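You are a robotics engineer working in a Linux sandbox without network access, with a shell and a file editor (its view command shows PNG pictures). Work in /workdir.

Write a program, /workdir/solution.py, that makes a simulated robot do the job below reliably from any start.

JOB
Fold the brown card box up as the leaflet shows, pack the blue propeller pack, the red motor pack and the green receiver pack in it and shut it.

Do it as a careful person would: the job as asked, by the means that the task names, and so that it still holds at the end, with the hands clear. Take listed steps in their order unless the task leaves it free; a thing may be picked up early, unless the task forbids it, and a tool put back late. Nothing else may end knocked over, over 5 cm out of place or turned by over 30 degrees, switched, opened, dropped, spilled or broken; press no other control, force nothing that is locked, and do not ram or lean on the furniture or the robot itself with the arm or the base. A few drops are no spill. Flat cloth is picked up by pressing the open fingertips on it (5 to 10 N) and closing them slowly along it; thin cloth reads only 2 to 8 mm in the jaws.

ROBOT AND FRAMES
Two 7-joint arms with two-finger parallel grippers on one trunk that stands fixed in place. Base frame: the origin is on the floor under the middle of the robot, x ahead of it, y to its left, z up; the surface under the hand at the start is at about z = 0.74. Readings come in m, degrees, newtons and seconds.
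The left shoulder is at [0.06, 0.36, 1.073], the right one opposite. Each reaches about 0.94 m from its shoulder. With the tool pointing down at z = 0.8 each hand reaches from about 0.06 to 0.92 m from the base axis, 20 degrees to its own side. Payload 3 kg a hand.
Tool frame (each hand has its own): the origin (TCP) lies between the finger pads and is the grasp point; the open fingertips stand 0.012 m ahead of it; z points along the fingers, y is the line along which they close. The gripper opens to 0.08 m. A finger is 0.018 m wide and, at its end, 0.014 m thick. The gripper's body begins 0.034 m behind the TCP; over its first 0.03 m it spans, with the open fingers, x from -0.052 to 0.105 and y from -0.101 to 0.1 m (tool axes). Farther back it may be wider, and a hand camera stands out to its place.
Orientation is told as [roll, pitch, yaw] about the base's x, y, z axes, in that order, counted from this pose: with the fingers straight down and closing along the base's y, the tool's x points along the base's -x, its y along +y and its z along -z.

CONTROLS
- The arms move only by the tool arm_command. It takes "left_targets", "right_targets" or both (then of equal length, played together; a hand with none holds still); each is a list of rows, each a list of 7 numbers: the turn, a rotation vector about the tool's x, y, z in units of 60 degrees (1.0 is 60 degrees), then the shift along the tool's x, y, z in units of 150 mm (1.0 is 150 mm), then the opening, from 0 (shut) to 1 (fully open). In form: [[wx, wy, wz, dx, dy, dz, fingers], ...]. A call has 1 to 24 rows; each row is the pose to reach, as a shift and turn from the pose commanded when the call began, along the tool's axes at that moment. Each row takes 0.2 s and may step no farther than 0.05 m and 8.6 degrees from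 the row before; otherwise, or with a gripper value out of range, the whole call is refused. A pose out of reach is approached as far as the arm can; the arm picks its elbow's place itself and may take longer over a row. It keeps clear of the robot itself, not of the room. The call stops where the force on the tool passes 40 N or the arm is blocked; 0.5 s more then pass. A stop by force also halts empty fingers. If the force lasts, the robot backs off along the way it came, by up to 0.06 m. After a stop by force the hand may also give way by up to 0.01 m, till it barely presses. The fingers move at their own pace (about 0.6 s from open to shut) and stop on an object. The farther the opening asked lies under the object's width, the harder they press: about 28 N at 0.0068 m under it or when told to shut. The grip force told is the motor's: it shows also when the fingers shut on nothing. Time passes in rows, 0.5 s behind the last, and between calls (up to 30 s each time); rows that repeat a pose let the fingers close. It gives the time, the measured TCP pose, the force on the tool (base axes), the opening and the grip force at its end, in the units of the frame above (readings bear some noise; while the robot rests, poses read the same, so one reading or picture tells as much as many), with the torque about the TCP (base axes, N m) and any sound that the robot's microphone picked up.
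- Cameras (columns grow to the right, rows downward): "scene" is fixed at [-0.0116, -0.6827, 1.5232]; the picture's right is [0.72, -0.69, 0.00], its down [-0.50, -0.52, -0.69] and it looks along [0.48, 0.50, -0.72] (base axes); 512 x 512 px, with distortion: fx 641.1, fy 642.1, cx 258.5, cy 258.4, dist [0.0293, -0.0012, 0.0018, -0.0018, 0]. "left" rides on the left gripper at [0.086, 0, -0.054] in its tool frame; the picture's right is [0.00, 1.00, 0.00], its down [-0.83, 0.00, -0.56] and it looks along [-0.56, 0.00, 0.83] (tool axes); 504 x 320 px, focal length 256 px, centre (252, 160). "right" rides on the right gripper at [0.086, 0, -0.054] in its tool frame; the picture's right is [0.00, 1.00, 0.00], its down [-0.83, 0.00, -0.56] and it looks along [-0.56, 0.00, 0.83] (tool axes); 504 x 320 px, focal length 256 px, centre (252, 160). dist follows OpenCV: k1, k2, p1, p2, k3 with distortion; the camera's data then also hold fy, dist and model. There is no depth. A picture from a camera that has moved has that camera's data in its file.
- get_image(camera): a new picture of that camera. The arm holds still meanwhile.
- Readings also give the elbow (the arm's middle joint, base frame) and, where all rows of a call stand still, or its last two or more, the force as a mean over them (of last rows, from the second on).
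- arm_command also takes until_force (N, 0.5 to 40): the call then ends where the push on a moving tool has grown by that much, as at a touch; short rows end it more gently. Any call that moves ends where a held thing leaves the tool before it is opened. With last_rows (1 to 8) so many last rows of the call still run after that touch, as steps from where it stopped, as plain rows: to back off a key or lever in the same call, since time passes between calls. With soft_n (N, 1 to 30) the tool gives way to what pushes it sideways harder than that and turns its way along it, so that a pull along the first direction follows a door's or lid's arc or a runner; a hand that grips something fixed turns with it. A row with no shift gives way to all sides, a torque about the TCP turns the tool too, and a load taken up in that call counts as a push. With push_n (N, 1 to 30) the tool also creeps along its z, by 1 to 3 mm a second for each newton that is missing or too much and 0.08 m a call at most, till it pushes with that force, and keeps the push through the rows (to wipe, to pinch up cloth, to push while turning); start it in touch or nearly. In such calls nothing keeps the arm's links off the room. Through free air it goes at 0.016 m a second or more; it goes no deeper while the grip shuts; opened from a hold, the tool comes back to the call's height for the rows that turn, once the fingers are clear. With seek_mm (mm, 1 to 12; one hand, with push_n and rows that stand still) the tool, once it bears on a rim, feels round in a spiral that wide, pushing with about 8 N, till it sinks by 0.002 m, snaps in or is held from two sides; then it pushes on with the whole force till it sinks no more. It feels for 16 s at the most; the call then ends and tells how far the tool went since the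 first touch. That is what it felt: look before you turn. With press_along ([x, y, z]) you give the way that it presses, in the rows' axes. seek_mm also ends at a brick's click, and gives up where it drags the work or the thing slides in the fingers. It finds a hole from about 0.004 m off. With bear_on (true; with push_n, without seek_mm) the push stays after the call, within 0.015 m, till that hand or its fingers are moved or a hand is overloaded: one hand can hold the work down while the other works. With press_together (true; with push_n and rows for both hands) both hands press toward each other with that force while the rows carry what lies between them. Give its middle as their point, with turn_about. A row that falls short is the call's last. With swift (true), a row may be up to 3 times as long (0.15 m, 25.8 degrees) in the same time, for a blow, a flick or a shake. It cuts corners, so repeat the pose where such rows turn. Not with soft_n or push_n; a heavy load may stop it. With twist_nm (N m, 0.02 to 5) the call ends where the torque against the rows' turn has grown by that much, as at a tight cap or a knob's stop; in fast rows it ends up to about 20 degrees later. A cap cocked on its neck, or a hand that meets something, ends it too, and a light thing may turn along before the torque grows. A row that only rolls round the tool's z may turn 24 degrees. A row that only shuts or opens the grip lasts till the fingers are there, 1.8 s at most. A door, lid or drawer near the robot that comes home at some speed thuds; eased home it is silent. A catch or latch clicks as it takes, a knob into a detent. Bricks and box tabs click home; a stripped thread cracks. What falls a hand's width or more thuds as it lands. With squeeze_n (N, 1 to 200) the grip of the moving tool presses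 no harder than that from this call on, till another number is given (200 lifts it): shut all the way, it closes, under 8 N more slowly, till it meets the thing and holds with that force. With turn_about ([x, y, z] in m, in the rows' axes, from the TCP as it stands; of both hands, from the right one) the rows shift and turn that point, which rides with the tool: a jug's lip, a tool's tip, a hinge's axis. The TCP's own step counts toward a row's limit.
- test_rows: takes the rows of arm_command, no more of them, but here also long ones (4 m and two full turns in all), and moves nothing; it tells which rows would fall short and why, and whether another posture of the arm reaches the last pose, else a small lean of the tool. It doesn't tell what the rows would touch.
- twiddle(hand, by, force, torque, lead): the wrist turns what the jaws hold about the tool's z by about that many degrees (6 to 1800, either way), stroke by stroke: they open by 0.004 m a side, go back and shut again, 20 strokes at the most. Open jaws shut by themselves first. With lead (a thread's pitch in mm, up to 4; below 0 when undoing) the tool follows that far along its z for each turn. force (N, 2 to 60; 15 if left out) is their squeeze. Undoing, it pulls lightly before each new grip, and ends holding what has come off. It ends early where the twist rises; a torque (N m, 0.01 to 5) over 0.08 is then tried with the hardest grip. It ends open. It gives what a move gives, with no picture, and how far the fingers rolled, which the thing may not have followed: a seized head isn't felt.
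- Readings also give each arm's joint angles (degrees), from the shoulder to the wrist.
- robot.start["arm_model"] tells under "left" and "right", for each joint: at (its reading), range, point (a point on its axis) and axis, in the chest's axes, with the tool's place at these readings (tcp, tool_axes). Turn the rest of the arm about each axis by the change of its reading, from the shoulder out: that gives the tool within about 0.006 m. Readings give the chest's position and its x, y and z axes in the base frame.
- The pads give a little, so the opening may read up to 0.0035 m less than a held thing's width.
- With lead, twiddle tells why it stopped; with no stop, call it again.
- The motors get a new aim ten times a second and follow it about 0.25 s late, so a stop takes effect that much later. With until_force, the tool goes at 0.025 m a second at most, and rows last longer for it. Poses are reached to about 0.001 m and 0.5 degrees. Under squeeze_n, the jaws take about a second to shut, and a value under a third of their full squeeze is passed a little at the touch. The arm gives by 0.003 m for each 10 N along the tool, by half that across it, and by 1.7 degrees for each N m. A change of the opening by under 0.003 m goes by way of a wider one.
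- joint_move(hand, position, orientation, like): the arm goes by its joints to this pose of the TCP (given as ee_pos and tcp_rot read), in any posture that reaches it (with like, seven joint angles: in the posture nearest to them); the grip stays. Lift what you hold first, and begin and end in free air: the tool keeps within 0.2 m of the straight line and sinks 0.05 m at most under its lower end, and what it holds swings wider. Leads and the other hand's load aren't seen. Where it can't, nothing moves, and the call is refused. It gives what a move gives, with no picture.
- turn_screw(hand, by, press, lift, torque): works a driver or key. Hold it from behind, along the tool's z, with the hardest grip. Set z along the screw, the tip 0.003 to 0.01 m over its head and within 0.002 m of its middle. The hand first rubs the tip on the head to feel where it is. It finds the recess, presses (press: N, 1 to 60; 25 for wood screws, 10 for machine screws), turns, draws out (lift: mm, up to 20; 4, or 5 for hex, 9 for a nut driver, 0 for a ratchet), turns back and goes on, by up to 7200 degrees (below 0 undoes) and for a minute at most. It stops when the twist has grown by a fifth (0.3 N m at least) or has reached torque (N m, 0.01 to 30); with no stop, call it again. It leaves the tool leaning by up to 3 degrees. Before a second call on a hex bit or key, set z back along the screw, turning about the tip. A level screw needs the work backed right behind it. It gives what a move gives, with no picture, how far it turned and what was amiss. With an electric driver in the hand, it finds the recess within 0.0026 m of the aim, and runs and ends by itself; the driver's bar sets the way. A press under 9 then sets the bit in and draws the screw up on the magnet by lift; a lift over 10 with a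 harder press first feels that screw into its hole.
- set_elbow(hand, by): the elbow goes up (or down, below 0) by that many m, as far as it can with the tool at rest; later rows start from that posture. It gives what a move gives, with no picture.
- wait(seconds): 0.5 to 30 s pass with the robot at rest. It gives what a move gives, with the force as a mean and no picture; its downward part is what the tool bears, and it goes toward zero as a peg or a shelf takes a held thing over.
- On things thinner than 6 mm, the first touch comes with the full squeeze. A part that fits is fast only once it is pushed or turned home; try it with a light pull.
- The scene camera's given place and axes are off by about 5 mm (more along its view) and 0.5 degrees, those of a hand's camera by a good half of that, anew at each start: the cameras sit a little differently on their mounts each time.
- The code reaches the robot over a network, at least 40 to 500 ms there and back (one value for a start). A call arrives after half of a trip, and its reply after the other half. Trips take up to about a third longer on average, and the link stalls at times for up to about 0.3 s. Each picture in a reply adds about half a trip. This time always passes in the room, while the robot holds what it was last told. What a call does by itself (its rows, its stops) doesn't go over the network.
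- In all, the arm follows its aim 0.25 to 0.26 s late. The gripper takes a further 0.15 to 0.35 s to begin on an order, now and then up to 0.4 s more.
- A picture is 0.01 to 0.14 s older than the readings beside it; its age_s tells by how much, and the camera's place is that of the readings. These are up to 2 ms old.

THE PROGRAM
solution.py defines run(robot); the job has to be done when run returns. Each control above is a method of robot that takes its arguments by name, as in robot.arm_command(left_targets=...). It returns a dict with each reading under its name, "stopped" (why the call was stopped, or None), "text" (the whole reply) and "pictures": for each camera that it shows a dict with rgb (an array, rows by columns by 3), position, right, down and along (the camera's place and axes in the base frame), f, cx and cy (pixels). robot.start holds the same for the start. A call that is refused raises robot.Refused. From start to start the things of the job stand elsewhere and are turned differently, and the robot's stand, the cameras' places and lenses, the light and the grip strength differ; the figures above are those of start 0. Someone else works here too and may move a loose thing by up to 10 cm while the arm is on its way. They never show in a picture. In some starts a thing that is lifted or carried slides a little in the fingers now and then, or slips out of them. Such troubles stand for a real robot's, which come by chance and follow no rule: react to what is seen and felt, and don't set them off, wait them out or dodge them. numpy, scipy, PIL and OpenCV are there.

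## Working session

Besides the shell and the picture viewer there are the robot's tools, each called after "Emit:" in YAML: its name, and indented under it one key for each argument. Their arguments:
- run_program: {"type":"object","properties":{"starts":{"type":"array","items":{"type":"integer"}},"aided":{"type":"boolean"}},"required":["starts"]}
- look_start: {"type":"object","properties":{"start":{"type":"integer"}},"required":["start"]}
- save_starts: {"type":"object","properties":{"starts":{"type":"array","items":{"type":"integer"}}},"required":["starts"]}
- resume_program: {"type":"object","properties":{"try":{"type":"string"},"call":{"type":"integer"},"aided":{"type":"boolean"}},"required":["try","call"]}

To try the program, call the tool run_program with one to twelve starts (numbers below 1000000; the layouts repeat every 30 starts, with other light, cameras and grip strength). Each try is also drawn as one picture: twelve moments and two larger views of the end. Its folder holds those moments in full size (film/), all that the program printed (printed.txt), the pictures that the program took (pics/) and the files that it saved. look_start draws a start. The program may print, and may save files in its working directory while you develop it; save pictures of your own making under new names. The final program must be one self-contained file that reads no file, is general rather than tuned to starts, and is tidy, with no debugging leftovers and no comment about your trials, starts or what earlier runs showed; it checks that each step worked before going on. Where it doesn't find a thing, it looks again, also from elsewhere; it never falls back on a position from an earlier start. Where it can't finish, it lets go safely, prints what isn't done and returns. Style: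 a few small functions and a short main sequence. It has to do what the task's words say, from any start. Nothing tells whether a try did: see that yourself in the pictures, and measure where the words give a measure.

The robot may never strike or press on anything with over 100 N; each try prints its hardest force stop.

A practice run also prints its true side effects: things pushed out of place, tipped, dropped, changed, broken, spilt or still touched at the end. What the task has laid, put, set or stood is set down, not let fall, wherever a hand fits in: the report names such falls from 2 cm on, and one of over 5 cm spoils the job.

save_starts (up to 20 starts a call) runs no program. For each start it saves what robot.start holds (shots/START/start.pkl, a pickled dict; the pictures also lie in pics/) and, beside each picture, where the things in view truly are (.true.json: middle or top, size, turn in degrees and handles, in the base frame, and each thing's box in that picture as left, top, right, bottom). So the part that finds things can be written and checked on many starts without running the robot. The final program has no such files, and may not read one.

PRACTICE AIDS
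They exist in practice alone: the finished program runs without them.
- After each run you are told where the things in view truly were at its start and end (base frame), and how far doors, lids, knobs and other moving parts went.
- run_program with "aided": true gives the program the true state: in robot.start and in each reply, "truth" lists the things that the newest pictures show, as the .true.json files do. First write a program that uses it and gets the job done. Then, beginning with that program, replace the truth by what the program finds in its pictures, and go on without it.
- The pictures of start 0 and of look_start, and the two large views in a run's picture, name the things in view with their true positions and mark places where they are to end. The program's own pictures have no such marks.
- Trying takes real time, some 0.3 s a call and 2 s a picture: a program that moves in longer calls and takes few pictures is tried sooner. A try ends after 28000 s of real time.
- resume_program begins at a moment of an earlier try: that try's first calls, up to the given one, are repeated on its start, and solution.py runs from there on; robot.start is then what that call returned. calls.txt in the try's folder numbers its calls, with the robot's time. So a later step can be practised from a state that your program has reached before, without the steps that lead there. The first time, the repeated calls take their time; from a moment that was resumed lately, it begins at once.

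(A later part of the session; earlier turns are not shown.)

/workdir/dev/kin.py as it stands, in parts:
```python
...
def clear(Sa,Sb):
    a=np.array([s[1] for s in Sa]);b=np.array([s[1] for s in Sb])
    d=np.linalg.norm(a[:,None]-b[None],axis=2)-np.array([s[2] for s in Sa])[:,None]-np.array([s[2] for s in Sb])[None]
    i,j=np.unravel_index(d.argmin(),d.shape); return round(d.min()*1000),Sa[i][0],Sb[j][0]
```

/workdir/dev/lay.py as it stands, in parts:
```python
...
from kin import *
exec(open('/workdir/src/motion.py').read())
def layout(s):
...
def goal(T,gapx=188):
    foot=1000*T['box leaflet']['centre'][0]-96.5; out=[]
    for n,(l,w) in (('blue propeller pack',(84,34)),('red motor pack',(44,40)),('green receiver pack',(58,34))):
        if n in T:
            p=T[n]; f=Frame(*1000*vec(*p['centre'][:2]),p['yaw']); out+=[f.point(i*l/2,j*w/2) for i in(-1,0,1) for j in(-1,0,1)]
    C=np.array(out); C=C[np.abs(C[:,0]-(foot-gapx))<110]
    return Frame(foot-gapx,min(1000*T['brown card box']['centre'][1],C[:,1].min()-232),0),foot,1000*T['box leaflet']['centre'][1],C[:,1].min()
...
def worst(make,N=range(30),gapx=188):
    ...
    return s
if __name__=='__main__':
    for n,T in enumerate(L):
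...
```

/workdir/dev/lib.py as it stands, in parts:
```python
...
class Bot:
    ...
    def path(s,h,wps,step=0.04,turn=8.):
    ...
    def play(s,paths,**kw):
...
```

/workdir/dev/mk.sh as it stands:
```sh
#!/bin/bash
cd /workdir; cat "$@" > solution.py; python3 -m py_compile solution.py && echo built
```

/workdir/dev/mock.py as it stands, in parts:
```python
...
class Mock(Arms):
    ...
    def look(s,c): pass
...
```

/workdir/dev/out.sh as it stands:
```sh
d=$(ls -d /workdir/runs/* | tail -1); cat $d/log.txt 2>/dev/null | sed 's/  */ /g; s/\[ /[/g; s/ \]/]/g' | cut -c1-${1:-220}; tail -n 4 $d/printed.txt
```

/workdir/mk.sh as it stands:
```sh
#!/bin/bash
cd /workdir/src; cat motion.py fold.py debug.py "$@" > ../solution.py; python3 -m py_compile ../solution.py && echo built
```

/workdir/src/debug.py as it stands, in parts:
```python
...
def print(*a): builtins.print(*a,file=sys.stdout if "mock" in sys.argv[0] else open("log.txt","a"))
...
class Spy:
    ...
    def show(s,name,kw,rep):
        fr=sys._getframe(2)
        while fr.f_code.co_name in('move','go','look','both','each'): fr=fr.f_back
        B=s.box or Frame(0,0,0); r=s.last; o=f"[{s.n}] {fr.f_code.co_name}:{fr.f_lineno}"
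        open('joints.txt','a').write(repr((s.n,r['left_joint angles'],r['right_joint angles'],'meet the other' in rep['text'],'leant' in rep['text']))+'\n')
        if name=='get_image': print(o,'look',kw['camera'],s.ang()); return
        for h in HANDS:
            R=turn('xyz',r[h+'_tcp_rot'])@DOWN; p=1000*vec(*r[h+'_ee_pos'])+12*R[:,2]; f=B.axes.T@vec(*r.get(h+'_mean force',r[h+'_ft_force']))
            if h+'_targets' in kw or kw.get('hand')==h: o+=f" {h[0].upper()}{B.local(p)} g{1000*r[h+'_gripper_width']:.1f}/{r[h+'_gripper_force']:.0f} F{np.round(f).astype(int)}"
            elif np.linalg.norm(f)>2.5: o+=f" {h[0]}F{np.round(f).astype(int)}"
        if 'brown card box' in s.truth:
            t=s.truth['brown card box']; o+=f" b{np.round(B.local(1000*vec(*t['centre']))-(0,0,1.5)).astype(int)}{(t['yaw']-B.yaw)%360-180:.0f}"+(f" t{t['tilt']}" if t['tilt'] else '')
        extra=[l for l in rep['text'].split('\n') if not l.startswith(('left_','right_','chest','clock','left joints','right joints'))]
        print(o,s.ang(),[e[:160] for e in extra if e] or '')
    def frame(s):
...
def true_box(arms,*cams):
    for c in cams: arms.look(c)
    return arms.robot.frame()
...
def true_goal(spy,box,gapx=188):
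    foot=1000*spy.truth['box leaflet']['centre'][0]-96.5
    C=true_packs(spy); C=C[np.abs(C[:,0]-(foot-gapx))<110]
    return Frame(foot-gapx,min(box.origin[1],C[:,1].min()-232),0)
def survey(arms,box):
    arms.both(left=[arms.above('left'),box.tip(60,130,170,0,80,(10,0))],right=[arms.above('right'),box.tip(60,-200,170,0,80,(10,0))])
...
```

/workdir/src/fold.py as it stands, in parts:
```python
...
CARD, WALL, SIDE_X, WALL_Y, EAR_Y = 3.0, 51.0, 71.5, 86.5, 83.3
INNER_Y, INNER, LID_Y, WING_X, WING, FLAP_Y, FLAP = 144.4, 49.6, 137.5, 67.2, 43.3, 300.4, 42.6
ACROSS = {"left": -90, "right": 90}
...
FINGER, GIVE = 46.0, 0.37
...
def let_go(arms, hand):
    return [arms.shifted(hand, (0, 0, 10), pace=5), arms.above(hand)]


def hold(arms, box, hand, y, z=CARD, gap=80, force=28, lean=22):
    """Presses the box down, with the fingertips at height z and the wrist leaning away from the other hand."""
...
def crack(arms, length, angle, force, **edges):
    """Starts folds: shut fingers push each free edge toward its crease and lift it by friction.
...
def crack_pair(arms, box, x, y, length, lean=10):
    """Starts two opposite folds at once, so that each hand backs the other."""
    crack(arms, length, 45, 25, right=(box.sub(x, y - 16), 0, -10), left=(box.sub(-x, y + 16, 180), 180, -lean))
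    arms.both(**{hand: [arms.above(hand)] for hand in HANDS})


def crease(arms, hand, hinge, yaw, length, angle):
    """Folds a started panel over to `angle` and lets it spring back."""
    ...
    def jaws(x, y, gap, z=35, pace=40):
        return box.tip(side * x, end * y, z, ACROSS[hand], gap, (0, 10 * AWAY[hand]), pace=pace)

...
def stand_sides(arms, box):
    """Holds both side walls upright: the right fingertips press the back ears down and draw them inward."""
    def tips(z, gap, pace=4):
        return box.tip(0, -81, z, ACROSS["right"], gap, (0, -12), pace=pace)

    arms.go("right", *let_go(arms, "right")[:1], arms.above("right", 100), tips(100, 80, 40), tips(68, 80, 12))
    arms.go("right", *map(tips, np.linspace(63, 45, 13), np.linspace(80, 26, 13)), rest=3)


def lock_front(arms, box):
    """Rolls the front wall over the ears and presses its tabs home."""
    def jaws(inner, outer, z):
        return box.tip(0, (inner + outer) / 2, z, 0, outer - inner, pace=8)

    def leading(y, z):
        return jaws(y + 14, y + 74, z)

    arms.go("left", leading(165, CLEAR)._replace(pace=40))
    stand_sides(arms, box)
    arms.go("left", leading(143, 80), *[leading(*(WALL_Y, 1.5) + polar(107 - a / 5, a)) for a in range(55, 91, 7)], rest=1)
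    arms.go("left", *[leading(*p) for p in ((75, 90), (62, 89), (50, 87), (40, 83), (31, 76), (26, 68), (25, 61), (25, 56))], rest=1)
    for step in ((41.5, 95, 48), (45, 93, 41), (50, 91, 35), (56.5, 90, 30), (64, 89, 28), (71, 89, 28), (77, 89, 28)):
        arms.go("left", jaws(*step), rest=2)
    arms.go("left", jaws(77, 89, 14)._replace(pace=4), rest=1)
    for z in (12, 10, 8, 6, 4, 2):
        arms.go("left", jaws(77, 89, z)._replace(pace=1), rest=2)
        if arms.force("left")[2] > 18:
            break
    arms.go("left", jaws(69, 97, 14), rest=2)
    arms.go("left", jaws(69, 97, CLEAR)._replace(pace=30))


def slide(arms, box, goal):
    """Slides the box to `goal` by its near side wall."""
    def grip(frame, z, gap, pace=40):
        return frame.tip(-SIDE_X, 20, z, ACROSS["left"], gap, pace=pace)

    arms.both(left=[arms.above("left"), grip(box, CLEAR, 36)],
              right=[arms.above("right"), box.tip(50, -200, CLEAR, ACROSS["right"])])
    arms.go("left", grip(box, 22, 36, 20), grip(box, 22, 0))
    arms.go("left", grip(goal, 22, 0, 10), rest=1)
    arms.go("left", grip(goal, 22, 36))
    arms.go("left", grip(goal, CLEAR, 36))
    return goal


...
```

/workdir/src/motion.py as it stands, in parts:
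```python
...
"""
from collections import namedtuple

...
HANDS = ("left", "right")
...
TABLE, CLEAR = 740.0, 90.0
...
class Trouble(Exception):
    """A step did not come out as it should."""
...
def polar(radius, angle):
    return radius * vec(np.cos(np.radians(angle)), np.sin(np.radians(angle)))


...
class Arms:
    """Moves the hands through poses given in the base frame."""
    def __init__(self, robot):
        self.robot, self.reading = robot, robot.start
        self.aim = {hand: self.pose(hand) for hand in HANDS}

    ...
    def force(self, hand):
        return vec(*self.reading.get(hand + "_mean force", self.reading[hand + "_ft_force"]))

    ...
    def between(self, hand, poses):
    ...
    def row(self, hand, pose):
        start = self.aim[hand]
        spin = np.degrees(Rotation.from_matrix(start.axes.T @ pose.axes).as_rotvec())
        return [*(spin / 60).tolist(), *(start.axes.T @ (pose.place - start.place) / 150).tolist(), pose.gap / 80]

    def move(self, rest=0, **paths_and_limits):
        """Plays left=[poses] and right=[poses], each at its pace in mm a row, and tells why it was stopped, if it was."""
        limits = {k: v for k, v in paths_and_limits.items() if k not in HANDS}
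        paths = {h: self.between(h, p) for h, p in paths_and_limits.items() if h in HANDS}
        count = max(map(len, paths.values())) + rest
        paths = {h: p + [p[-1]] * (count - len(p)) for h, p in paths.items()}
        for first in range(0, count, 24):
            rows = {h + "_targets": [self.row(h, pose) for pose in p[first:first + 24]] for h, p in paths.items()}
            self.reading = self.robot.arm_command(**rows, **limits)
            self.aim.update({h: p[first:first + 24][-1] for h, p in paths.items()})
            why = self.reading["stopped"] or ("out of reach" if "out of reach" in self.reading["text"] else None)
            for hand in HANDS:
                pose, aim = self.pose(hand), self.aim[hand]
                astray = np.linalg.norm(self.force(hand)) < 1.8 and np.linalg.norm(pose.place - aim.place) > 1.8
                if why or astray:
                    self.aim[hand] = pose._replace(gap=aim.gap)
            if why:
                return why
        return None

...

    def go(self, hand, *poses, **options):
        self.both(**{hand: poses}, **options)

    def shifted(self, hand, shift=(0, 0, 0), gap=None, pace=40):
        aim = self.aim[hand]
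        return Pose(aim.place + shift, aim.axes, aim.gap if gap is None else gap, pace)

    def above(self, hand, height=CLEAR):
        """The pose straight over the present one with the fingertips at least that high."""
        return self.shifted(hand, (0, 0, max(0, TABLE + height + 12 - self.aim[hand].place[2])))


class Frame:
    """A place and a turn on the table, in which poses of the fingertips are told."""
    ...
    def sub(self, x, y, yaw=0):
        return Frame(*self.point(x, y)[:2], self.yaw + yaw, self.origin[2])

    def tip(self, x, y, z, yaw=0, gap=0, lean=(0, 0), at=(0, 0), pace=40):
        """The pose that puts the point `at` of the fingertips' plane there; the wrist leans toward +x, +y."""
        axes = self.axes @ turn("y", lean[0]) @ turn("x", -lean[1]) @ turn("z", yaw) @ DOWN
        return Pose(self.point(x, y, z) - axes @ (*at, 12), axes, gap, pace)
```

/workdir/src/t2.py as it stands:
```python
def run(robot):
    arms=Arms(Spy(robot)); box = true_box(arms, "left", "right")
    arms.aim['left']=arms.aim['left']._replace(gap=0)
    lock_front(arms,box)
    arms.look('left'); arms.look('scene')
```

```bash
cd /workdir; python3 - <<'E'
s=open('src/motion.py').read()
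a=s.index("    def move(self"); b=s.index("    def go(self")
s=s[:a]+'''    def play(self, paths, limits):
        """Sends one call of rows and tells why it was stopped, if it was."""
        rows = {hand + "_targets": [self.row(hand, pose) for pose in path] for hand, path in paths.items()}
        self.reading = self.robot.arm_command(**rows, **limits)
        self.aim.update({hand: path[-1] for hand, path in paths.items()})
        self.clicks += self.reading["text"].count("click")
        why = self.reading["stopped"] or ("out of reach" if "out of reach" in self.reading["text"] else None)
        for hand in HANDS:
            pose, aim = self.pose(hand), self.aim[hand]
            astray = np.linalg.norm(self.force(hand)) < 1.8 and np.linalg.norm(pose.place - aim.place) > 1.8
            if why or astray:
                self.aim[hand] = pose._replace(gap=aim.gap)
        return why

    def move(self, rest=0, **paths_and_limits):
        """Plays left=[poses] and right=[poses], each at its pace in mm a row, and tells why it was stopped, if it was."""
        limits = {k: v for k, v in paths_and_limits.items() if k not in HANDS}
        paths = {h: self.between(h, p) for h, p in paths_and_limits.items() if h in HANDS}
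        count = max(map(len, paths.values())) + rest
        paths = {h: p + [p[-1]] * (count - len(p)) for h, p in paths.items()}
        for first in range(0, count, 24):
            idle = {h: [self.aim[h]._replace(pace=3)] for h in HANDS}
            why = self.play({h: p[first:first + 24] for h, p in paths.items()}, limits)
            if why and "held thing left" in why:
                reached = first + int(re.search(r"\\d+", why)[0]) - 1
                return self.move(**{**idle, **{h: p[reached:] for h, p in paths.items()}}, **limits)
            if why:
                return why
        return None

    def both(self, **paths_and_options):
        why = self.move(**paths_and_options)
        if why:
            raise Trouble(f"a move was stopped: {why}")

'''+s[b:]
s=s.replace("self.robot, self.reading = robot, robot.start","self.robot, self.reading, self.clicks = robot, robot.start, 0")
s=s.replace("from collections import","import re\nfrom collections import")
open('src/motion.py','w').write(s)
s=open('src/debug.py').read()
s=s.replace("in('move','go','look','both','each')","in('move','go','look','both','each','play')")
open('src/debug.py','w').write(s)
s=open('src/fold.py').read()
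a=s.index("    for step in ((41.5"); b=s.index("def slide(")
s=s[:a]+'''    for steps in (((41.5, 95, 48), (45, 93, 41), (50, 91, 35), (54, 90, 28), (54, 90, 20), (54, 90, 13)),
                  ((59, 90, 13), (64, 90, 13), (69, 90, 13), (74, 90, 13), (78, 89, 13), (83, 83, 13))):
        arms.go("left", *[jaws(*step) for step in steps for _ in range(2)], rest=2)
    arms.clicks = 0
    while arms.clicks < 2 and arms.force("left")[2] < 31:
        arms.go("left", arms.shifted("left", (0, 0, -GIVE * np.clip(32 - arms.force("left")[2], 3, 14)), pace=1), rest=2)
    arms.go("left", jaws(83, 83, 12), jaws(69, 97, 12), rest=3)
    arms.both(left=[jaws(69, 97, CLEAR)._replace(pace=30)], right=let_go(arms, "right"))
    if arms.clicks < 2:
        raise Trouble("the front wall's tabs did not click home")


'''+s[b:]
s=s.replace('''arms.above("right", 100), tips(100, 80, 40), tips(68, 80, 12))''','''arms.above("right", 100), tips(100, 80, 40), tips(72, 80, 12))''')
s=s.replace('''*map(tips, np.linspace(63, 45, 13), np.linspace(80, 26, 13)), rest=3)''','''*map(tips, np.linspace(67, 46, 14), np.linspace(80, 26, 14)), rest=3)''')
s=s.replace('''arms.go("right", *let_go(arms, "right")[:1], arms.above("right", 100), tips''','''arms.go("right", *let_go(arms, "right"), tips''')
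open('src/fold.py','w').write(s)
E
grep -n "CLEAR" src/motion.py; sed -n '/^def stand_sides/,/^def slide/p' src/fold.py; ./mk.sh t2.py; ls start0/pics; python3 - <<'E'
from PIL import Image
import glob
print(glob.glob('/workdir/*.png'),glob.glob('/tmp/*.png'))
E
```

```text
15:TABLE, CLEAR = 740.0, 90.0
113:    def above(self, hand, height=CLEAR):
def stand_sides(arms, box):
    """Holds both side walls upright: the right fingertips press the back ears down and draw them inward."""
    def tips(z, gap, pace=4):
        return box.tip(0, -81, z, ACROSS["right"], gap, (0, -12), pace=pace)

    arms.go("right", *let_go(arms, "right"), tips(100, 80, 40), tips(72, 80, 12))
    arms.go("right", *map(tips, np.linspace(67, 46, 14), np.linspace(80, 26, 14)), rest=3)


def lock_front(arms, box):
    """Rolls the front wall over the ears and presses its tabs home."""
    def jaws(inner, outer, z):
        return box.tip(0, (inner + outer) / 2, z, 0, outer - inner, pace=8)

    def leading(y, z):
        return jaws(y + 14, y + 74, z)

    arms.go("left", leading(165, CLEAR)._replace(pace=40))
    stand_sides(arms, box)
    arms.go("left", leading(143, 80), *[leading(*(WALL_Y, 1.5) + polar(107 - a / 5, a)) for a in range(55, 91, 7)], rest=1)
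    arms.go("left", *[leading(*p) for p in ((75, 90), (62, 89), (50, 87), (40, 83), (31, 76), (26, 68), (25, 61), (25, 56))], rest=1)
    for steps in (((41.5, 95, 48), (45, 93, 41), (50, 91, 35), (54, 90, 28), (54, 90, 20), (54, 90, 13)),
                  ((59, 90, 13), (64, 90, 13), (69, 90, 13), (74, 90, 13), (78, 89, 13), (83, 83, 13))):
        arms.go("left", *[jaws(*step) for step in steps for _ in range(2)], rest=2)
    arms.clicks = 0
    while arms.clicks < 2 and arms.force("left")[2] < 31:
        arms.go("left", arms.shifted("left", (0, 0, -GIVE * np.clip(32 - arms.force("left")[2], 3, 14)), pace=1), rest=2)
    arms.go("left", jaws(83, 83, 12), jaws(69, 97, 12), rest=3)
    arms.both(left=[jaws(69, 97, CLEAR)._replace(pace=30)], right=let_go(arms, "right"))
    if arms.clicks < 2:
        raise Trouble("the front wall's tabs did not click home")


def slide(arms, box, goal):
built
000_left.json
000_left.png
000_right.json
000_right.png
000_scene.json
000_scene.png
[] ['/tmp/a.png', '/tmp/m.png']
```

Emit:
resume_program:
  try: "063_start5"
  call: 71
  aided: true

```text
start 5: the program crashed; ended at 225 s after 14 calls; force stops 0; side effects: none; picture: runs/067_start5/film.png
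truly, at the start (base frame, m): brown card box middle [0.473, -0.14, 0.741], turned 179.0 degrees; blue propeller pack middle [0.391, 0.129, 0.749], turned -26.0 degrees; brown card box inside top [0.473, -0.141, 0.743], turned 179.0 degrees; red motor pack middle [0.551, 0.09, 0.75], turned -56.0 degrees; green receiver pack middle [0.579, 0.172, 0.748], turned -29.0 degrees; box leaflet middle [0.699, -0.17, 0.873], turned -90.0 degrees; brown card box left side middle [0.57, -0.14, 0.741], turned to -0.0 degrees (shut 90.0, open 0.0); brown card box left back ear middle [0.569, -0.252, 0.741], turned to 0.0 degrees (shut 90.0, open 0.0); brown card box back wall middle [0.472, -0.252, 0.741], turned to -0.0 degrees (shut 90.0, open 0.0); brown card box left front ear middle [0.571, -0.028, 0.741], turned to -0.0 degrees (shut 90.0, open 0.0); brown card box left lid wing middle [0.558, -0.363, 0.741], turned to 0.0 degrees (shut 90.0, open 0.0); brown card box front wall middle [0.474, -0.027, 0.741], turned to -0.0 degrees (shut 90.0, open 0.0); brown card box lid middle [0.471, -0.359, 0.741], turned to 0.0 degrees (shut 90.0, open 0.0); brown card box right side middle [0.376, -0.139, 0.741], turned to -0.0 degrees (shut 90.0, open 0.0); brown card box right back ear middle [0.375, -0.25, 0.741], turned to 0.0 degrees (shut 90.0, open 0.0); brown card box wall top middle [0.474, 0.002, 0.741], turned to -0.0 degrees (shut 90.0, open 0.0)
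truly, at the end (base frame, m): brown card box middle [0.418, -0.139, 0.742], turned 178.0 degrees; blue propeller pack middle [0.391, 0.129, 0.749], turned -26.0 degrees; brown card box inside top [0.418, -0.141, 0.743], turned 178.0 degrees; red motor pack middle [0.551, 0.09, 0.75], turned -56.0 degrees; green receiver pack middle [0.579, 0.172, 0.748], turned -29.0 degrees; brown card box inner wall middle [0.423, -0.042, 0.799], turned to 62.6 degrees (shut 90.0, open 0.0); brown card box wall top middle [0.424, -0.019, 0.784], turned to 40.3 degrees (shut 90.0, open 0.0); brown card box left back ear middle [0.471, -0.223, 0.777], turned to 93.3 degrees (shut 90.0, open 0.0); brown card box right back ear middle [0.358, -0.218, 0.777], turned to 93.5 degrees (shut 90.0, open 0.0); brown card box front wall middle [0.423, -0.036, 0.761], turned to 49.1 degrees (shut 90.0, open 0.0); brown card box left front ear middle [0.478, -0.057, 0.777], turned to 86.6 degrees (shut 90.0, open 0.0); brown card box right front ear middle [0.366, -0.052, 0.777], turned to 86.8 degrees (shut 90.0, open 0.0); brown card box back wall middle [0.414, -0.251, 0.742], turned to -0.0 degrees (shut 90.0, open 0.0); brown card box left side middle [0.501, -0.143, 0.765], turned to 65.1 degrees (shut 90.0, open 0.0); brown card box right side middle [0.336, -0.136, 0.765], turned to 64.8 degrees (shut 90.0, open 0.0); brown card box lid middle [0.409, -0.358, 0.741], turned to 0.0 degrees (shut 90.0, open 0.0)
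truly, parts that move: brown card box left side turns from 90 (shut) to 0 (open) degrees: -0 at the start, -0 to 92 on the way, 65.1 at the end; brown card box left back ear turns from 90 (shut) to 0 (open) degrees: 0 at the start, 0 to 93.5 on the way, 93.3 at the end; brown card box back wall turns from 90 (shut) to 0 (open) degrees: -0 at the start, -0 to 0.5 on the way, -0 at the end; brown card box left front ear turns from 90 (shut) to 0 (open) degrees: -0 at the start, -0 to 95.3 on the way, 86.6 at the end; brown card box left lid wing turns from 90 (shut) to 0 (open) degrees: 0 at the start, 0 to 0 on the way, 0 at the end; brown card box front wall turns from 90 (shut) to 0 (open) degrees: -0 at the start, -0 to 90.5 on the way, 49.1 at the end; brown card box lid turns from 90 (shut) to 0 (open) degrees: 0 at the start, 0 to 0 on the way, 0 at the end; brown card box right side turns from 90 (shut) to 0 (open) degrees: -0 at the start, -0 to 92 on the way, 64.8 at the end
Traceback (most recent call last):
  File "solution.py", line 412, in run
    lock_front(arms,box)
    ~~~~~~~~~~^^^^^^^^^^
  File "solution.py", line 317, in lock_front
    raise Trouble("the front wall's tabs did not click home")
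<run_path>.Trouble: the front wall's tabs did not click home
```

```bash
cd /workdir; bash dev/out.sh 200
```

```text
[1] true_box:388 look left iw=8 lbe=93 rbe=93 wt=15 ls=64 rs=63 fw=47 lfe=95 rfe=96
[2] true_box:388 look right iw=8 lbe=93 rbe=93 wt=15 ls=64 rs=63 fw=47 lfe=95 rfe=96
frame [418.4 -140. 740.] -2.3
[3] lock_front:304 L[-1.2 209.4 89.2] g60.7/0 F[1 0 1] rF[-3 -1 26] b[0 0 -1]0 iw=8 lbe=93 rbe=93 wt=15 ls=64 rs=62 fw=47 lfe=95 rfe=96 
[4] stand_sides:292 R[-1.3 -81.6 62.7] g80.1/0 F[0 0 4] b[0 0 -1]0 iw=8 lbe=93 rbe=94 wt=15 ls=64 rs=63 fw=47 lfe=95 rfe=96 
[5] stand_sides:293 R[-0.5 -81.9 44.1] g25.3/0 F[-4 -1 25] b[0 0 -1]0 iw=8 lbe=93 rbe=93 wt=15 ls=92 rs=92 fw=47 lfe=95 rfe=96 
[6] lock_front:306 L[-1.2 130.7 90.1] g60.5/0 F[0 1 0] rF[-3 0 24] b[0 0 -1]0 iw=10 lbe=93 rbe=93 wt=19 ls=92 rs=92 fw=79 lfe=95 rfe=96 
[7] lock_front:307 L[-0.4 68.3 56.1] g60.5/0 F[0 1 2] rF[-3 0 24] b[0 0 -1]0 iw=24 lbe=93 rbe=93 wt=66 ls=92 rs=92 fw=90 lfe=95 rfe=96 
[8] lock_front:310 L[-2.4 71.6 11.8] g36.9/0 F[0 -2 0] rF[-3 0 25] b[0 0 -1]0 iw=69 lbe=94 rbe=94 wt=80 ls=92 rs=92 fw=88 lfe=92 rfe=92 
[9] lock_front:310 L[1.5 84. 14.3] g9.1/34 F[1 0 3] rF[-2 1 23] b[1 1 -1]0 iw=111 lbe=93 rbe=93 wt=69 ls=92 rs=92 fw=90 lfe=90 rfe=90 
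[10] lock_front:313 L[1.6 84. 14.3] g9.1/34 F[-3 3 15] rF[-1 0 22] b[1 1 -1]0 iw=111 lbe=93 rbe=93 wt=69 ls=92 rs=92 fw=90 lfe=90 rfe=90 
[11] lock_front:313 L[1.8 83.9 14.2] g9.1/33 F[-6 8 27] rF[-1 0 22] b[1 1 -1]0 iw=111 lbe=93 rbe=93 wt=69 ls=92 rs=92 fw=90 lfe=90 rfe=90 
[12] lock_front:313 L[1.9 83.8 14.1] g9.1/34 F[-8 9 35] rF[0 0 21] b[1 0 -1]0 iw=111 lbe=93 rbe=93 wt=69 ls=92 rs=92 fw=90 lfe=90 rfe=90 
[13] lock_front:314 L[1. 83.6 12.2] g28.4/1 F[0 -1 0] rF[-1 0 23] b[1 0 -1]0 iw=101 lbe=93 rbe=93 wt=67 ls=92 rs=92 fw=89 lfe=90 rfe=90 
[14] lock_front:315 L[0.6 84.2 88.9] g27.9/0 F[1 1 0] R[0.3 -82.7 79.3] g25.6/0 F[0 0 0] b[0 1 0]0 iw=63 lbe=93 rbe=94 wt=40 ls=65 rs=65 fw=49 lfe=87 rfe=87 
    ~~~~~~~~~~^^^^^^^^^^
  File "solution.py", line 317, in lock_front
    raise Trouble("the front wall's tabs did not click home")
<run_path>.Trouble: the front wall's tabs did not click home
```

```bash
cd /workdir; python3 - <<'E'
s=open('src/fold.py').read()
a=s.index("    while arms.clicks < 2 and"); b=s.index("    arms.both(left=[jaws(69, 97, CLEAR)")
s=s[:a]+'''    for squeeze, z in ((8, 4), (200, 4), (8, 2), (200, 2), (4, 2)):
        if arms.clicks < 2:
            arms.go("left", jaws(83, 83, z)._replace(pace=1.5), rest=3, squeeze_n=squeeze)
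    arms.go("left", jaws(69, 97, 8), rest=3, squeeze_n=200)
'''+s[b:]
open('src/fold.py','w').write(s)
E
./mk.sh t2.py
```

```text
built
```

Emit:
resume_program:
  try: "063_start5"
  call: 71
  aided: true

```text
start 5: the program ran to its end; ended at 228 s after 17 calls; force stops 0; side effects: none; picture: runs/068_start5/film.png
truly, at the start (base frame, m): brown card box middle [0.473, -0.14, 0.741], turned 179.0 degrees; blue propeller pack middle [0.391, 0.129, 0.749], turned -26.0 degrees; brown card box inside top [0.473, -0.141, 0.743], turned 179.0 degrees; red motor pack middle [0.551, 0.09, 0.75], turned -56.0 degrees; green receiver pack middle [0.579, 0.172, 0.748], turned -29.0 degrees; box leaflet middle [0.699, -0.17, 0.873], turned -90.0 degrees; brown card box left side middle [0.57, -0.14, 0.741], turned to -0.0 degrees (shut 90.0, open 0.0); brown card box left back ear middle [0.569, -0.252, 0.741], turned to 0.0 degrees (shut 90.0, open 0.0); brown card box back wall middle [0.472, -0.252, 0.741], turned to -0.0 degrees (shut 90.0, open 0.0); brown card box left front ear middle [0.571, -0.028, 0.741], turned to -0.0 degrees (shut 90.0, open 0.0); brown card box left lid wing middle [0.558, -0.363, 0.741], turned to 0.0 degrees (shut 90.0, open 0.0); brown card box front wall middle [0.474, -0.027, 0.741], turned to -0.0 degrees (shut 90.0, open 0.0); brown card box lid middle [0.471, -0.359, 0.741], turned to 0.0 degrees (shut 90.0, open 0.0); brown card box right side middle [0.376, -0.139, 0.741], turned to -0.0 degrees (shut 90.0, open 0.0); brown card box right back ear middle [0.375, -0.25, 0.741], turned to 0.0 degrees (shut 90.0, open 0.0); brown card box wall top middle [0.474, 0.002, 0.741], turned to -0.0 degrees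 (shut 90.0, open 0.0)
truly, at the end (base frame, m): brown card box middle [0.419, -0.141, 0.741], turned 177.0 degrees; blue propeller pack middle [0.391, 0.129, 0.749], turned -26.0 degrees; brown card box inside top [0.419, -0.143, 0.743], turned 177.0 degrees; red motor pack middle [0.551, 0.09, 0.75], turned -56.0 degrees; green receiver pack middle [0.579, 0.172, 0.748], turned -29.0 degrees; brown card box wall top middle [0.422, -0.058, 0.793], turned to 80.2 degrees (shut 90.0, open 0.0); brown card box inner wall middle [0.422, -0.061, 0.768], turned to 98.8 degrees (shut 90.0, open 0.0); brown card box front wall middle [0.423, -0.054, 0.767], turned to 89.5 degrees (shut 90.0, open 0.0); brown card box left back ear middle [0.457, -0.224, 0.766], turned to 93.4 degrees (shut 90.0, open 0.0); brown card box right back ear middle [0.372, -0.22, 0.767], turned to 93.6 degrees (shut 90.0, open 0.0); brown card box right front ear middle [0.38, -0.056, 0.767], turned to 89.6 degrees (shut 90.0, open 0.0); brown card box back wall middle [0.414, -0.253, 0.742], turned to 0.0 degrees (shut 90.0, open 0.0); brown card box left side middle [0.489, -0.144, 0.767], turned to 91.4 degrees (shut 90.0, open 0.0); brown card box right side middle [0.347, -0.138, 0.767], turned to 90.0 degrees (shut 90.0, open 0.0); brown card box lid middle [0.409, -0.36, 0.742], turned to -0.0 degrees (shut 90.0, open 0.0); brown card box left lid wing middle [0.495, -0.367, 0.742], turned to 0.3 degrees (shut 90.0, open 0.0)
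truly, parts that move: brown card box left side turns from 90 (shut) to 0 (open) degrees: -0 at the start, -0 to 92 on the way, 91.4 at the end; brown card box left back ear turns from 90 (shut) to 0 (open) degrees: 0 at the start, 0 to 96.1 on the way, 93.4 at the end; brown card box back wall turns from 90 (shut) to 0 (open) degrees: -0 at the start, -0 to 0.5 on the way, 0 at the end; brown card box left front ear turns from 90 (shut) to 0 (open) degrees: -0 at the start, -0 to 95.3 on the way, 89.6 at the end; brown card box left lid wing turns from 90 (shut) to 0 (open) degrees: 0 at the start, 0 to 0.3 on the way, 0.3 at the end; brown card box front wall turns from 90 (shut) to 0 (open) degrees: -0 at the start, -0 to 90.5 on the way, 89.5 at the end; brown card box lid turns from 90 (shut) to 0 (open) degrees: 0 at the start, 0 to 0 on the way, -0 at the end; brown card box right side turns from 90 (shut) to 0 (open) degrees: -0 at the start, -0 to 92 on the way, 90 at the end
```

```bash
cd /workdir; bash dev/out.sh 200 | tail -12; python3 - <<'E'
import sys,glob; sys.path.insert(0,'dev')
from PIL import Image
im=Image.open('start0/pics/000_right.png'); print(im.size)
fs=['shots/%d/pics'%i for i in (0,3,5)]
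print([glob.glob(f+'/*.png') for f in fs])
E
```

```text
[6] lock_front:306 L[-1.1 130.9 90.3] g60.2/0 F[0 0 0] rF[-3 -1 27] b[0 0 -1]0 iw=10 lbe=93 rbe=94 wt=19 ls=92 rs=92 fw=79 lfe=95 rfe=96 
[7] lock_front:307 L[-0.6 68.3 55.7] g60.3/0 F[0 1 3] rF[-2 0 26] b[0 0 -1]0 iw=25 lbe=93 rbe=94 wt=66 ls=92 rs=92 fw=90 lfe=95 rfe=96 
[8] lock_front:310 L[-1.8 71.6 11.8] g36.5/1 F[0 -2 1] rF[-2 -1 27] b[0 0 -1]0 iw=69 lbe=94 rbe=94 wt=79 ls=92 rs=92 fw=88 lfe=92 rfe=92 
[9] lock_front:310 L[-0.8 82.9 12.7] g10.2/5 F[1 0 0] rF[-1 0 7] b[1 0 0]0 iw=109 lbe=94 rbe=95 wt=69 ls=91 rs=91 fw=90 lfe=90 rfe=90 ['stopped in row 10 (left hand): the held thing left the tool; the
[10] lock_front:310 L[0.1 83.2 12.7] g9.0/34 F[0 0 0] R[0.5 -80.8 46.1] g24.8/0 F[1 0 8] b[1 0 0]0 iw=111 lbe=95 rbe=96 wt=69 ls=91 rs=91 fw=90 lfe=90 rfe=90 
[11] lock_front:314 L[1.3 82.6 9.5] g9.1/8 F[-4 5 13] rF[1 0 9] b[1 -1 -1]-1 iw=106 lbe=96 rbe=96 wt=74 ls=92 rs=91 fw=90 lfe=90 rfe=90 
[12] lock_front:314 L[1.3 82.5 9.4] g8.9/34 F[-1 3 13] rF[1 0 8] b[1 -1 -1]-1 iw=106 lbe=96 rbe=96 wt=75 ls=92 rs=91 fw=90 lfe=90 rfe=90 
[13] lock_front:314 L[1.4 82.6 8.9] g9.4/8 F[-2 5 17] rF[1 0 8] b[1 -1 -1]-1 iw=100 lbe=96 rbe=96 wt=80 ls=92 rs=91 fw=90 lfe=90 rfe=90 ['heard: click, click']
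[14] lock_front:315 L[0.6 82.5 9.1] g28.4/0 F[1 0 3] rF[0 0 8] b[1 -1 -1]-1 iw=99 lbe=96 rbe=97 wt=80 ls=92 rs=91 fw=90 lfe=90 rfe=90 
[15] lock_front:316 L[-1.3 82.1 89.4] g28.4/0 F[0 0 0] R[0.3 -78.8 87.2] g25.6/0 F[0 0 0] b[1 -1 -1]-1 iw=99 lbe=93 rbe=94 wt=80 ls=91 rs=90 fw=90 lfe=90 rfe=90 
[16] run:414 look left iw=99 lbe=93 rbe=94 wt=80 ls=91 rs=90 fw=90 lfe=90 rfe=90
[17] run:414 look scene iw=99 lbe=93 rbe=94 wt=80 ls=91 rs=90 fw=90 rfe=90
(504, 320)
[['shots/0/pics/000_scene.png', 'shots/0/pics/000_left.png', 'shots/0/pics/000_right.png'], ['shots/3/pics/000_scene.png', 'shots/3/pics/000_left.png', 'shots/3/pics/000_right.png'], ['shots/5/pics/000_scene.png', 'shots/5/pics/000_left.png', 'shots/5/pics/000_right.png']]
```

```bash
cd /workdir; python3 - <<'E'
s=open('src/fold.py').read()
s=s.replace("((8, 4), (200, 4), (8, 2), (200, 2), (4, 2))","((8, 1), (200, 1), (8, -1), (200, -1), (4, -1))")
s=s.replace("np.linspace(67, 46, 14)","np.linspace(65, 43, 14)")
open('src/fold.py','w').write(s)
E
cat dev/kin.py; cat > dev/s2.py <<'E'
from lay import *
from multiprocessing import Pool
N=[1,3,7,10,11,15,19,21,23,27]
def pair(b,s,ll,lr,yl,yr,x,z):
    b=b.sub(0,s); return dict(left=b.tip(-x,yl,z,0,0,(0,ll)),right=b.tip(x,yr,z,0,0,(0,-lr)))
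def f(a): return a,worst(lambda b:pair(b,*a),N)
if __name__=='__main__':
    V=[(0,10,10,16,-16,114,38)]+[(s,ll,lr,-212,-252,*p) for s in(0,60,100) for ll,lr in((10,10),(18,10),(18,18)) for p in((120,1),(107,31))]
    with Pool(2) as p:
        for a,s in p.map(f,V): print(a,s)
E
cd dev; export OMP_NUM_THREADS=1; time python3 s2.py; python3 lay.py
```

```text
import numpy as np, pickle
from scipy.spatial.transform import Rotation as Rot
M=pickle.load(open('/workdir/shots/0/start.pkl','rb'))['arm_model']
CH=np.array([0,0,1.073])
def fk(h,q):
    m=M[h]; R=np.eye(3); t=np.zeros(3); P=[];A=[]
    for i in range(7):
        p=R@np.array(m['point'][i])+t; a=R@np.array(m['axis'][i]); a/=np.linalg.norm(a); P.append(p+CH);A.append(a)
        Q=Rot.from_rotvec(a*np.radians(q[i]-m['at'][i])).as_matrix(); R=Q@R; t=Q@(t-p)+p
    return R@np.array(m['tcp'])+t+CH, R@np.array(m['tool_axes']).T, np.array(P), np.array(A)
def ik(h,p,R,q0=None,it=60):
    m=M[h]; q=np.array(m['at'] if q0 is None else q0,float); lo,hi=np.array(m['range']).T
    for _ in range(it):
        x,Q,P,A=fk(h,q)
        e=np.r_[p-x,0.3*Rot.from_matrix(R@Q.T).as_rotvec()]
        J=np.vstack([np.cross(A,x-P).T,0.3*A.T]); Ji=J.T@np.linalg.inv(J@J.T+1e-4*np.eye(6))
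        n=np.zeros(7); n[2]=-np.radians(q[2]-10)*0.2; n[4]=-np.radians(q[4])*0.1
        d=Ji@e+(np.eye(7)-Ji@J)@n; d*=min(1,0.3/max(abs(d).max(),1e-9))
        q=np.clip(q+np.degrees(d),lo,hi)
        if np.linalg.norm(e)<2e-4 and abs(d).max()<2e-3: break
    return q,np.linalg.norm(e)
def spheres(h,q,g=1.):
    x,R,P,A=fk(h,q); S=[]
    def add(n,pts,r): S.extend((n,p,r) for p in pts)
    L=lambda a,b,n: np.linspace(a,b,n)
    T=lambda *v: x+R@np.array(v)/1000
    for z in(-46,-70,-90):
        for xx in(-18,18): add('hand',L(T(xx,-90,z),T(xx,90,z),9),0.013)
    add('cam',[T(86,0,-56)],0.02); add('cam',L(T(30,0,-90),T(80,0,-62),4),0.008)
    add('plug',[T(-38,0,-95),T(-38,0,-70)],0.017)
    for s in(-1,1):
        add('finger',L(T(0,s*(7+40*g),4),T(0,s*(16+40*g),-30),4),0.009)
    add('l7',L(T(0,0,-115),T(0,0,-255),6),0.046); add('l7',[T(0,-60,-128),T(0,60,-128)],0.028)
    W=P[5]; a=A[5]*(-1 if h=='left' else 1)
    add('l6',L(W,T(0,0,-207),3),0.05); add('l6',L(W,W+a*0.08,3),0.05)
    E=P[3]; u=(W-E)/np.linalg.norm(W-E); u=A[4]*np.sign(A[4]@u)
    add('l5',L(W+a*0.095,W+a*0.07-u*0.16,5),0.04); add('l5',L(W-u*0.17,W-u*0.36,5),0.06)
    add('elbow',L(E-A[3]*0.06,E+A[3]*0.06,3),0.06)
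    return S
def clear(Sa,Sb):
    a=np.array([s[1] for s in Sa]);b=np.array([s[1] for s in Sb])
    d=np.linalg.norm(a[:,None]-b[None],axis=2)-np.array([s[2] for s in Sa])[:,None]-np.array([s[2] for s in Sb])[None]
    i,j=np.unravel_index(d.argmin(),d.shape); return round(d.min()*1000),Sa[i][0],Sb[j][0]
(0, 10, 10, 16, -16, 114, 38)  jl 25@23 leaf 74@1 jr 23@10 arms 34@11:l6-l5
(0, 10, 10, -212, -252, 120, 1)  jl -37@15 leaf 50@7 jr 26@23 arms 59@11:l6-l6
(0, 10, 10, -212, -252, 107, 31)  jl -34@1 leaf 76@3 jr 22@23 arms 34@21:l7-l5
(0, 18, 10, -212, -252, 120, 1)  jl -16@15 leaf 50@7 jr 26@23 arms 69@11:l6-l6
(0, 18, 10, -212, -252, 107, 31)  jl -19@15 leaf 76@3 jr 22@23 arms 47@11:l6-l6
(0, 18, 18, -212, -252, 120, 1)  jl -16@15 leaf 48@7 jr 27@23 arms 94@11:l6-l6
(0, 18, 18, -212, -252, 107, 31)  jl -19@15 leaf 73@21 jr 24@23 arms 74@11:l6-l6
(60, 10, 10, -212, -252, 120, 1)  jl 14@1 leaf 50@1 jr 25@7 arms 53@11:l6-l6
(60, 10, 10, -212, -252, 107, 31)  jl 15@1 leaf 76@1 jr 21@10 arms 29@11:l6-l6
(60, 18, 10, -212, -252, 120, 1)  jl 20@1 leaf 50@1 jr 25@7 arms 65@11:l6-l6
(60, 18, 10, -212, -252, 107, 31)  jl 21@1 leaf 76@1 jr 21@10 arms 43@11:l6-l6
(60, 18, 18, -212, -252, 120, 1)  jl 20@1 leaf 44@7 jr 27@7 arms 87@11:l6-l6
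(60, 18, 18, -212, -252, 107, 31)  jl 21@1 leaf 71@7 jr 24@10 arms 67@11:l6-l6
(100, 10, 10, -212, -252, 120, 1)  jl 24@1 leaf 50@1 jr 24@10 arms 50@11:l6-l6
(100, 10, 10, -212, -252, 107, 31)  jl 24@1 leaf 76@1 jr 20@10 arms 26@11:l6-l6
(100, 18, 10, -212, -252, 120, 1)  jl 28@1 leaf 50@1 jr 24@10 arms 64@11:l6-l6
(100, 18, 10, -212, -252, 107, 31)  jl 28@1 leaf 76@1 jr 20@10 arms 42@11:l6-l6
(100, 18, 18, -212, -252, 120, 1)  jl 28@1 leaf 44@7 jr 25@10 arms 84@11:l6-l6
(100, 18, 18, -212, -252, 107, 31)  jl 28@1 leaf 71@3 jr 23@10 arms 64@11:l6-l6
0 start [ 480. -162.] 2 foot-x 122 goal [ 414. -162.] leaf y -8 pack y 281
1 start [ 411. -218.] -9 foot-x 192 goal [ 414. -264.] leaf y 44 pack y 232
2 start [430.   3.] -24 foot-x 172 goal [414. -35.] leaf y -35 pack y 232
3 start [ 489. -171.] -24 foot-x 164 goal [ 464. -193.] leaf y 30 pack y 232
4 start [ 468. -169.] 12 foot-x 184 goal [ 464. -171.] leaf y -49 pack y 232
5 start [ 473. -140.] -1 foot-x 130 goal [ 414. -140.] leaf y -30 pack y 235
6 start [482. -15.] -18 foot-x 170 goal [464. -78.] leaf y -42 pack y 232
7 start [ 358. -147.] 11 foot-x 188 goal [ 358. -200.] leaf y -32 pack y 232
8 start [ 467. -104.] 5 foot-x 136 goal [ 414. -104.] leaf y -16 pack y 239
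9 start [ 502. -188.] 3 foot-x 150 goal [ 464. -198.] leaf y -72 pack y 232
10 start [ 391. -208.] 6 foot-x 148 goal [ 350. -208.] leaf y 7 pack y 279
11 start [471. -12.] -7 foot-x 182 goal [464. -22.] leaf y -48 pack y 232
12 start [ 364. -151.] 13 foot-x 188 goal [ 364. -165.] leaf y -55 pack y 232
13 start [ 396. -158.] -7 foot-x 156 goal [ 364. -167.] leaf y -53 pack y 232
14 start [ 474. -212.] -4 foot-x 178 goal [ 464. -212.] leaf y -8 pack y 268
15 start [ 385. -247.] -7 foot-x 168 goal [ 364. -279.] leaf y 9 pack y 232
16 start [ 412. -127.] 0 foot-x 142 goal [ 366. -127.] leaf y 29 pack y 244
17 start [ 516. -153.] 4 foot-x 136 goal [ 464. -153.] leaf y -17 pack y 233
18 start [ 354. -115.] 7 foot-x 198 goal [ 364. -117.] leaf y -53 pack y 232
19 start [ 511. -103.] 14 foot-x 192 goal [ 514. -142.] leaf y 22 pack y 232
20 start [521. -66.] -3 foot-x 132 goal [464. -66.] leaf y -54 pack y 241
21 start [545. -87.] 7 foot-x 158 goal [ 514. -110.] leaf y -60 pack y 232
22 start [ 466. -149.] 14 foot-x 188 goal [ 466. -154.] leaf y -94 pack y 232
23 start [401. -66.] 6 foot-x 152 goal [364. -79.] leaf y -41 pack y 232
24 start [ 500. -171.] -19 foot-x 152 goal [ 464. -207.] leaf y -13 pack y 232
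25 start [ 498. -179.] -13 foot-x 154 goal [ 464. -198.] leaf y -22 pack y 232
26 start [ 440. -206.] -15 foot-x 162 goal [ 414. -206.] leaf y -14 pack y 289
27 start [ 471. -251.] 2 foot-x 132 goal [ 414. -263.] leaf y -7 pack y 232
28 start [ 460. -112.] -6 foot-x 194 goal [ 466. -164.] leaf y 8 pack y 232
29 start [ 458. -207.] 6 foot-x 146 goal [ 416. -225.] leaf y -12 pack y 232
real	0m5.542s
user	0m9.720s
sys	0m0.127s
```

```bash
cd /workdir; python3 - <<'E'
s=open('src/fold.py').read()
a=s.index("def slide(")
s=s[:a]+'''def slide(arms, box, goal):
    """Draws the tray to `goal` by its front wall."""
    def grip(frame, z, gap, pace=40):
        return frame.tip(0, 83, z, 0, gap, pace=pace)

    arms.both(left=[arms.above("left"), grip(box, CLEAR, 36), grip(box, 30, 36, 15), grip(box, 30, 0)],
              right=[arms.above("right"), goal.tip(60, -230, CLEAR + 30, 20)], squeeze_n=15)
    arms.go("left", grip(goal, 30, 0, 12), rest=2)
    arms.go("left", grip(goal, 30, 36), squeeze_n=200)
    arms.go("left", grip(goal, CLEAR, 36))
    return goal


def hold_front(arms, box, force):
    hold(arms, box, "left", 76, z=54, force=force, lean=20)


def fold_wings(arms, box):
    arms.both(left=[box.tip(-110, 0, CLEAR + 10), box.tip(-130, -150, CLEAR + 10)], right=[box.tip(130, -250, CLEAR)])
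    crack_pair(arms, box, WING_X, -232, WING, 13)
    arms.both(left=[box.tip(-80, -100, CLEAR + 10, -45, 50), box.tip(0, -40, CLEAR + 10, ACROSS["left"], 80, (0, 15))],
              right=[box.tip(90, -270, CLEAR, 45, 50), box.tip(80, -270, CLEAR, ACROSS["right"], 50)])
    box = true_box(arms, "left", "right")
    hold(arms, box, "left", -81, z=49, lean=15)
    for side in (1, -1):
        crease(arms, "right", box.sub(side * WING_X, -250, 90 - 90 * side), 90 * side, WING, 167)


def raise_back(arms, box):
    """Creases the flap and then stands the back wall up by the lid's far end."""
    def finger(y, z, lean=0, pace=8):
        return box.tip(0, -y, z, ACROSS["right"], 0, (0, -lean), (-9, 0), pace)

    def around(radius, angle, pace=20):
        return finger(*(WALL_Y, CARD / 2) + polar(radius, angle), 20, pace)

    hold_front(arms, box, 28)
    crack(arms, FLAP, 54, 9, right=(box.sub(0, -FLAP_Y, -90), 180, 0))
    arms.go("right", *[finger(FLAP_Y + y, z) for y, z in ((FLAP + 5, 8), (36, 12), (28, 20), (15, 28), (-5, 30))], rest=1)
    arms.go("right", finger(FLAP_Y + 30, 20), finger(FLAP_Y + 30, 14, 15), finger(FLAP_Y + 6, 14, 20), rest=1)
    for angles in (range(5, 20, 3), range(20, 50, 5), range(50, 95, 4)):
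        arms.go("right", *[around(np.interp(a, (5, 30, 60), (219, 203, 192)), a) for a in angles], rest=1)
    arms.go("right", *[around(np.interp(a, (45, 90), (215, 192)), a, 30) for a in range(85, 39, -9)], finger(290, 170, 10, 30), rest=1)
'''
s=s.replace("right=(box.sub(x, y - 16), 0, -10)","right=(box.sub(x, y - 16), 0, -lean)")
open('src/fold.py','w').write(s)
E
cat > src/t2.py <<'E'
def run(robot):
    arms=Arms(Spy(robot)); box = true_box(arms, "left", "right")
    box=slide(arms,box,Frame(box.origin[0],box.origin[1]+100,0))
    box = true_box(arms, "left", "right")
    fold_wings(arms,box); box = true_box(arms, "right","left")
    raise_back(arms,box)
    arms.look('left'); arms.look('right'); arms.look('scene')
def dry(arms):
    box=true_goal(arms,arms.box); survey(arms,box); arms.log.clear()
    arms.both(left=[box.tip(0,83,90)],right=[box.tip(0,-81,90,90,26,(0,-12))]); arms.log.clear()
    box=slide(arms,box,Frame(box.origin[0],box.origin[1]+100,0)); arms.box=box
    global true_box; true_box=lambda *a: box
    fold_wings(arms,box); raise_back(arms,box)
E
./mk.sh t2.py; export OMP_NUM_THREADS=1; time python3 dev/mock.py t2.py 1 3 5 7 10 11 15 19 21 23
```

```text
built
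rows 345 calls 35
slide                              arms 3@15:l7-l5 BAD[15, 1, 10, 7, 3, 5, 11, 19, 21, 23] joint 2@10:r4 BAD[10, 7] leaf 133@1:rhand shelf 134@7:rl6
fold_wings                         arms 11@1:l7-l5 BAD[1, 15, 10, 3, 7, 5, 19, 21] joint 13@10:r4 leaf 72@1:rhand shelf 68@3:rl7
fold_wings/crack_pair              arms 35@11:l6-l6 joint 20@10:r4 leaf 45@5:rhand shelf 70@1:rl7
fold_wings/hold                    arms 46@15:l6-l5 joint 33@23:l4 leaf 118@1:lhand shelf 194@11:ll6
fold_wings/crease                  arms 28@15:l7-l5 BAD[15] joint -482@7:r2 BAD[7, 10, 15, 23, 1, 5, 3] leaf 26@1:rhand shelf 108@1:rl7
raise_back/hold_front              arms 48@1:l6-l5 joint 18@23:l4 leaf 120@1:lhand shelf 194@3:ll6
raise_back/crack                   arms 187@23:l6-l5 joint -326@10:r4 BAD[10, 7, 15, 23, 5] leaf 101@1:rhand shelf 127@7:rhand
raise_back                         arms 48@23:l5-plug joint 2@10:r4 BAD[10, 7, 23] leaf 101@1:rhand shelf 143@1:rhand
real	0m7.640s
user	0m13.270s
sys	0m0.232s
```

```bash
cd /workdir/dev; cat > s2.py <<'E'
from lay import *
from multiprocessing import Pool
N=[1,3,7,10,11,15,19,21,23,27]
def A(b,xl,z,ll,yl,lr,yr):
    b=b.sub(0,100); return dict(left=b.tip(xl,yl,z,-90,50,(0,ll)),right=b.tip(0,yr,5,90,80,(0,-lr)))
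def B(b,y,z,lr,yaw):
    b=b.sub(0,100); return dict(right=b.tip(0,y,z,yaw,0,(0,-lr)))
def f(a): return a[0].__name__,a[1:],worst(lambda b:a[0](b,*a[1:]),N)
if __name__=='__main__':
    V=[(A,*p,ll,-212,lr,-325) for p in((-90,7),(-90,90),(-12,12),(-40,70)) for ll,lr in((10,20),(15,15))]+[(B,*p,yaw) for yaw in(90,0) for p in((-360,1,0),(-360,90,0),(-330,14,20),(-260,120,20),(-200,170,20),(-90,195,20),(-20,190,25),(-50,60,25))]
    with Pool(2) as p:
        for a in p.map(f,V): print(*a)
E
export OMP_NUM_THREADS=1; time python3 s2.py
```

```text
A (-90, 7, 10, -212, 20, -325)  jl 22@1 leaf 98@7 jr 13@7 arms 33@21:l6-l6
A (-90, 7, 15, -212, 15, -325)  jl 25@1 leaf 100@1 jr 11@7 arms 31@19:l6-l6
A (-90, 90, 10, -212, 20, -325)  jl 24@1 leaf 98@7 jr 13@7 arms 23@11:plug-l6
A (-90, 90, 15, -212, 15, -325)  jl 27@1 leaf 100@1 jr 11@7 arms 12@21:plug-l6
A (-12, 12, 10, -212, 20, -325)  jl 14@1 leaf 98@7 jr 13@7 arms 17@3:l6-l6
A (-12, 12, 15, -212, 15, -325)  jl 18@1 leaf 100@1 jr 11@7 arms 14@1:l6-l6
A (-40, 70, 10, -212, 20, -325)  jl 20@1 leaf 98@7 jr 13@7 arms 15@19:l7-l6
A (-40, 70, 15, -212, 15, -325)  jl 23@1 leaf 100@1 jr 11@7 arms 7@3:l7-l6
B (-360, 1, 0, 90)  jr 6@10 leaf 101@1
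B (-360, 90, 0, 90)  jr 1@23 leaf 146@1
B (-330, 14, 20, 90)  jr 12@10 leaf 103@1
B (-260, 120, 20, 90)  jr 2@10 leaf 156@1
B (-200, 170, 20, 90)  jr 1@10 leaf 181@1
B (-90, 195, 20, 90)  jr 3@10 leaf 194@1
B (-20, 190, 25, 90)  jr 5@15 leaf 189@1
B (-50, 60, 25, 90)  jr 12@15 leaf 124@1
B (-360, 1, 0, 0)  jr 6@10 leaf 154@1
B (-360, 90, 0, 0)  jr 1@23 leaf 199@1
B (-330, 14, 20, 0)  jr 12@10 leaf 153@3
B (-260, 120, 20, 0)  jr 2@10 leaf 206@1
B (-200, 170, 20, 0)  jr 1@10 leaf 231@1
B (-90, 195, 20, 0)  jr 3@10 leaf 244@1
B (-20, 190, 25, 0)  jr 5@15 leaf 236@1
B (-50, 60, 25, 0)  jr 12@15 leaf 171@1
real	0m5.814s
user	0m10.542s
sys	0m0.060s
```

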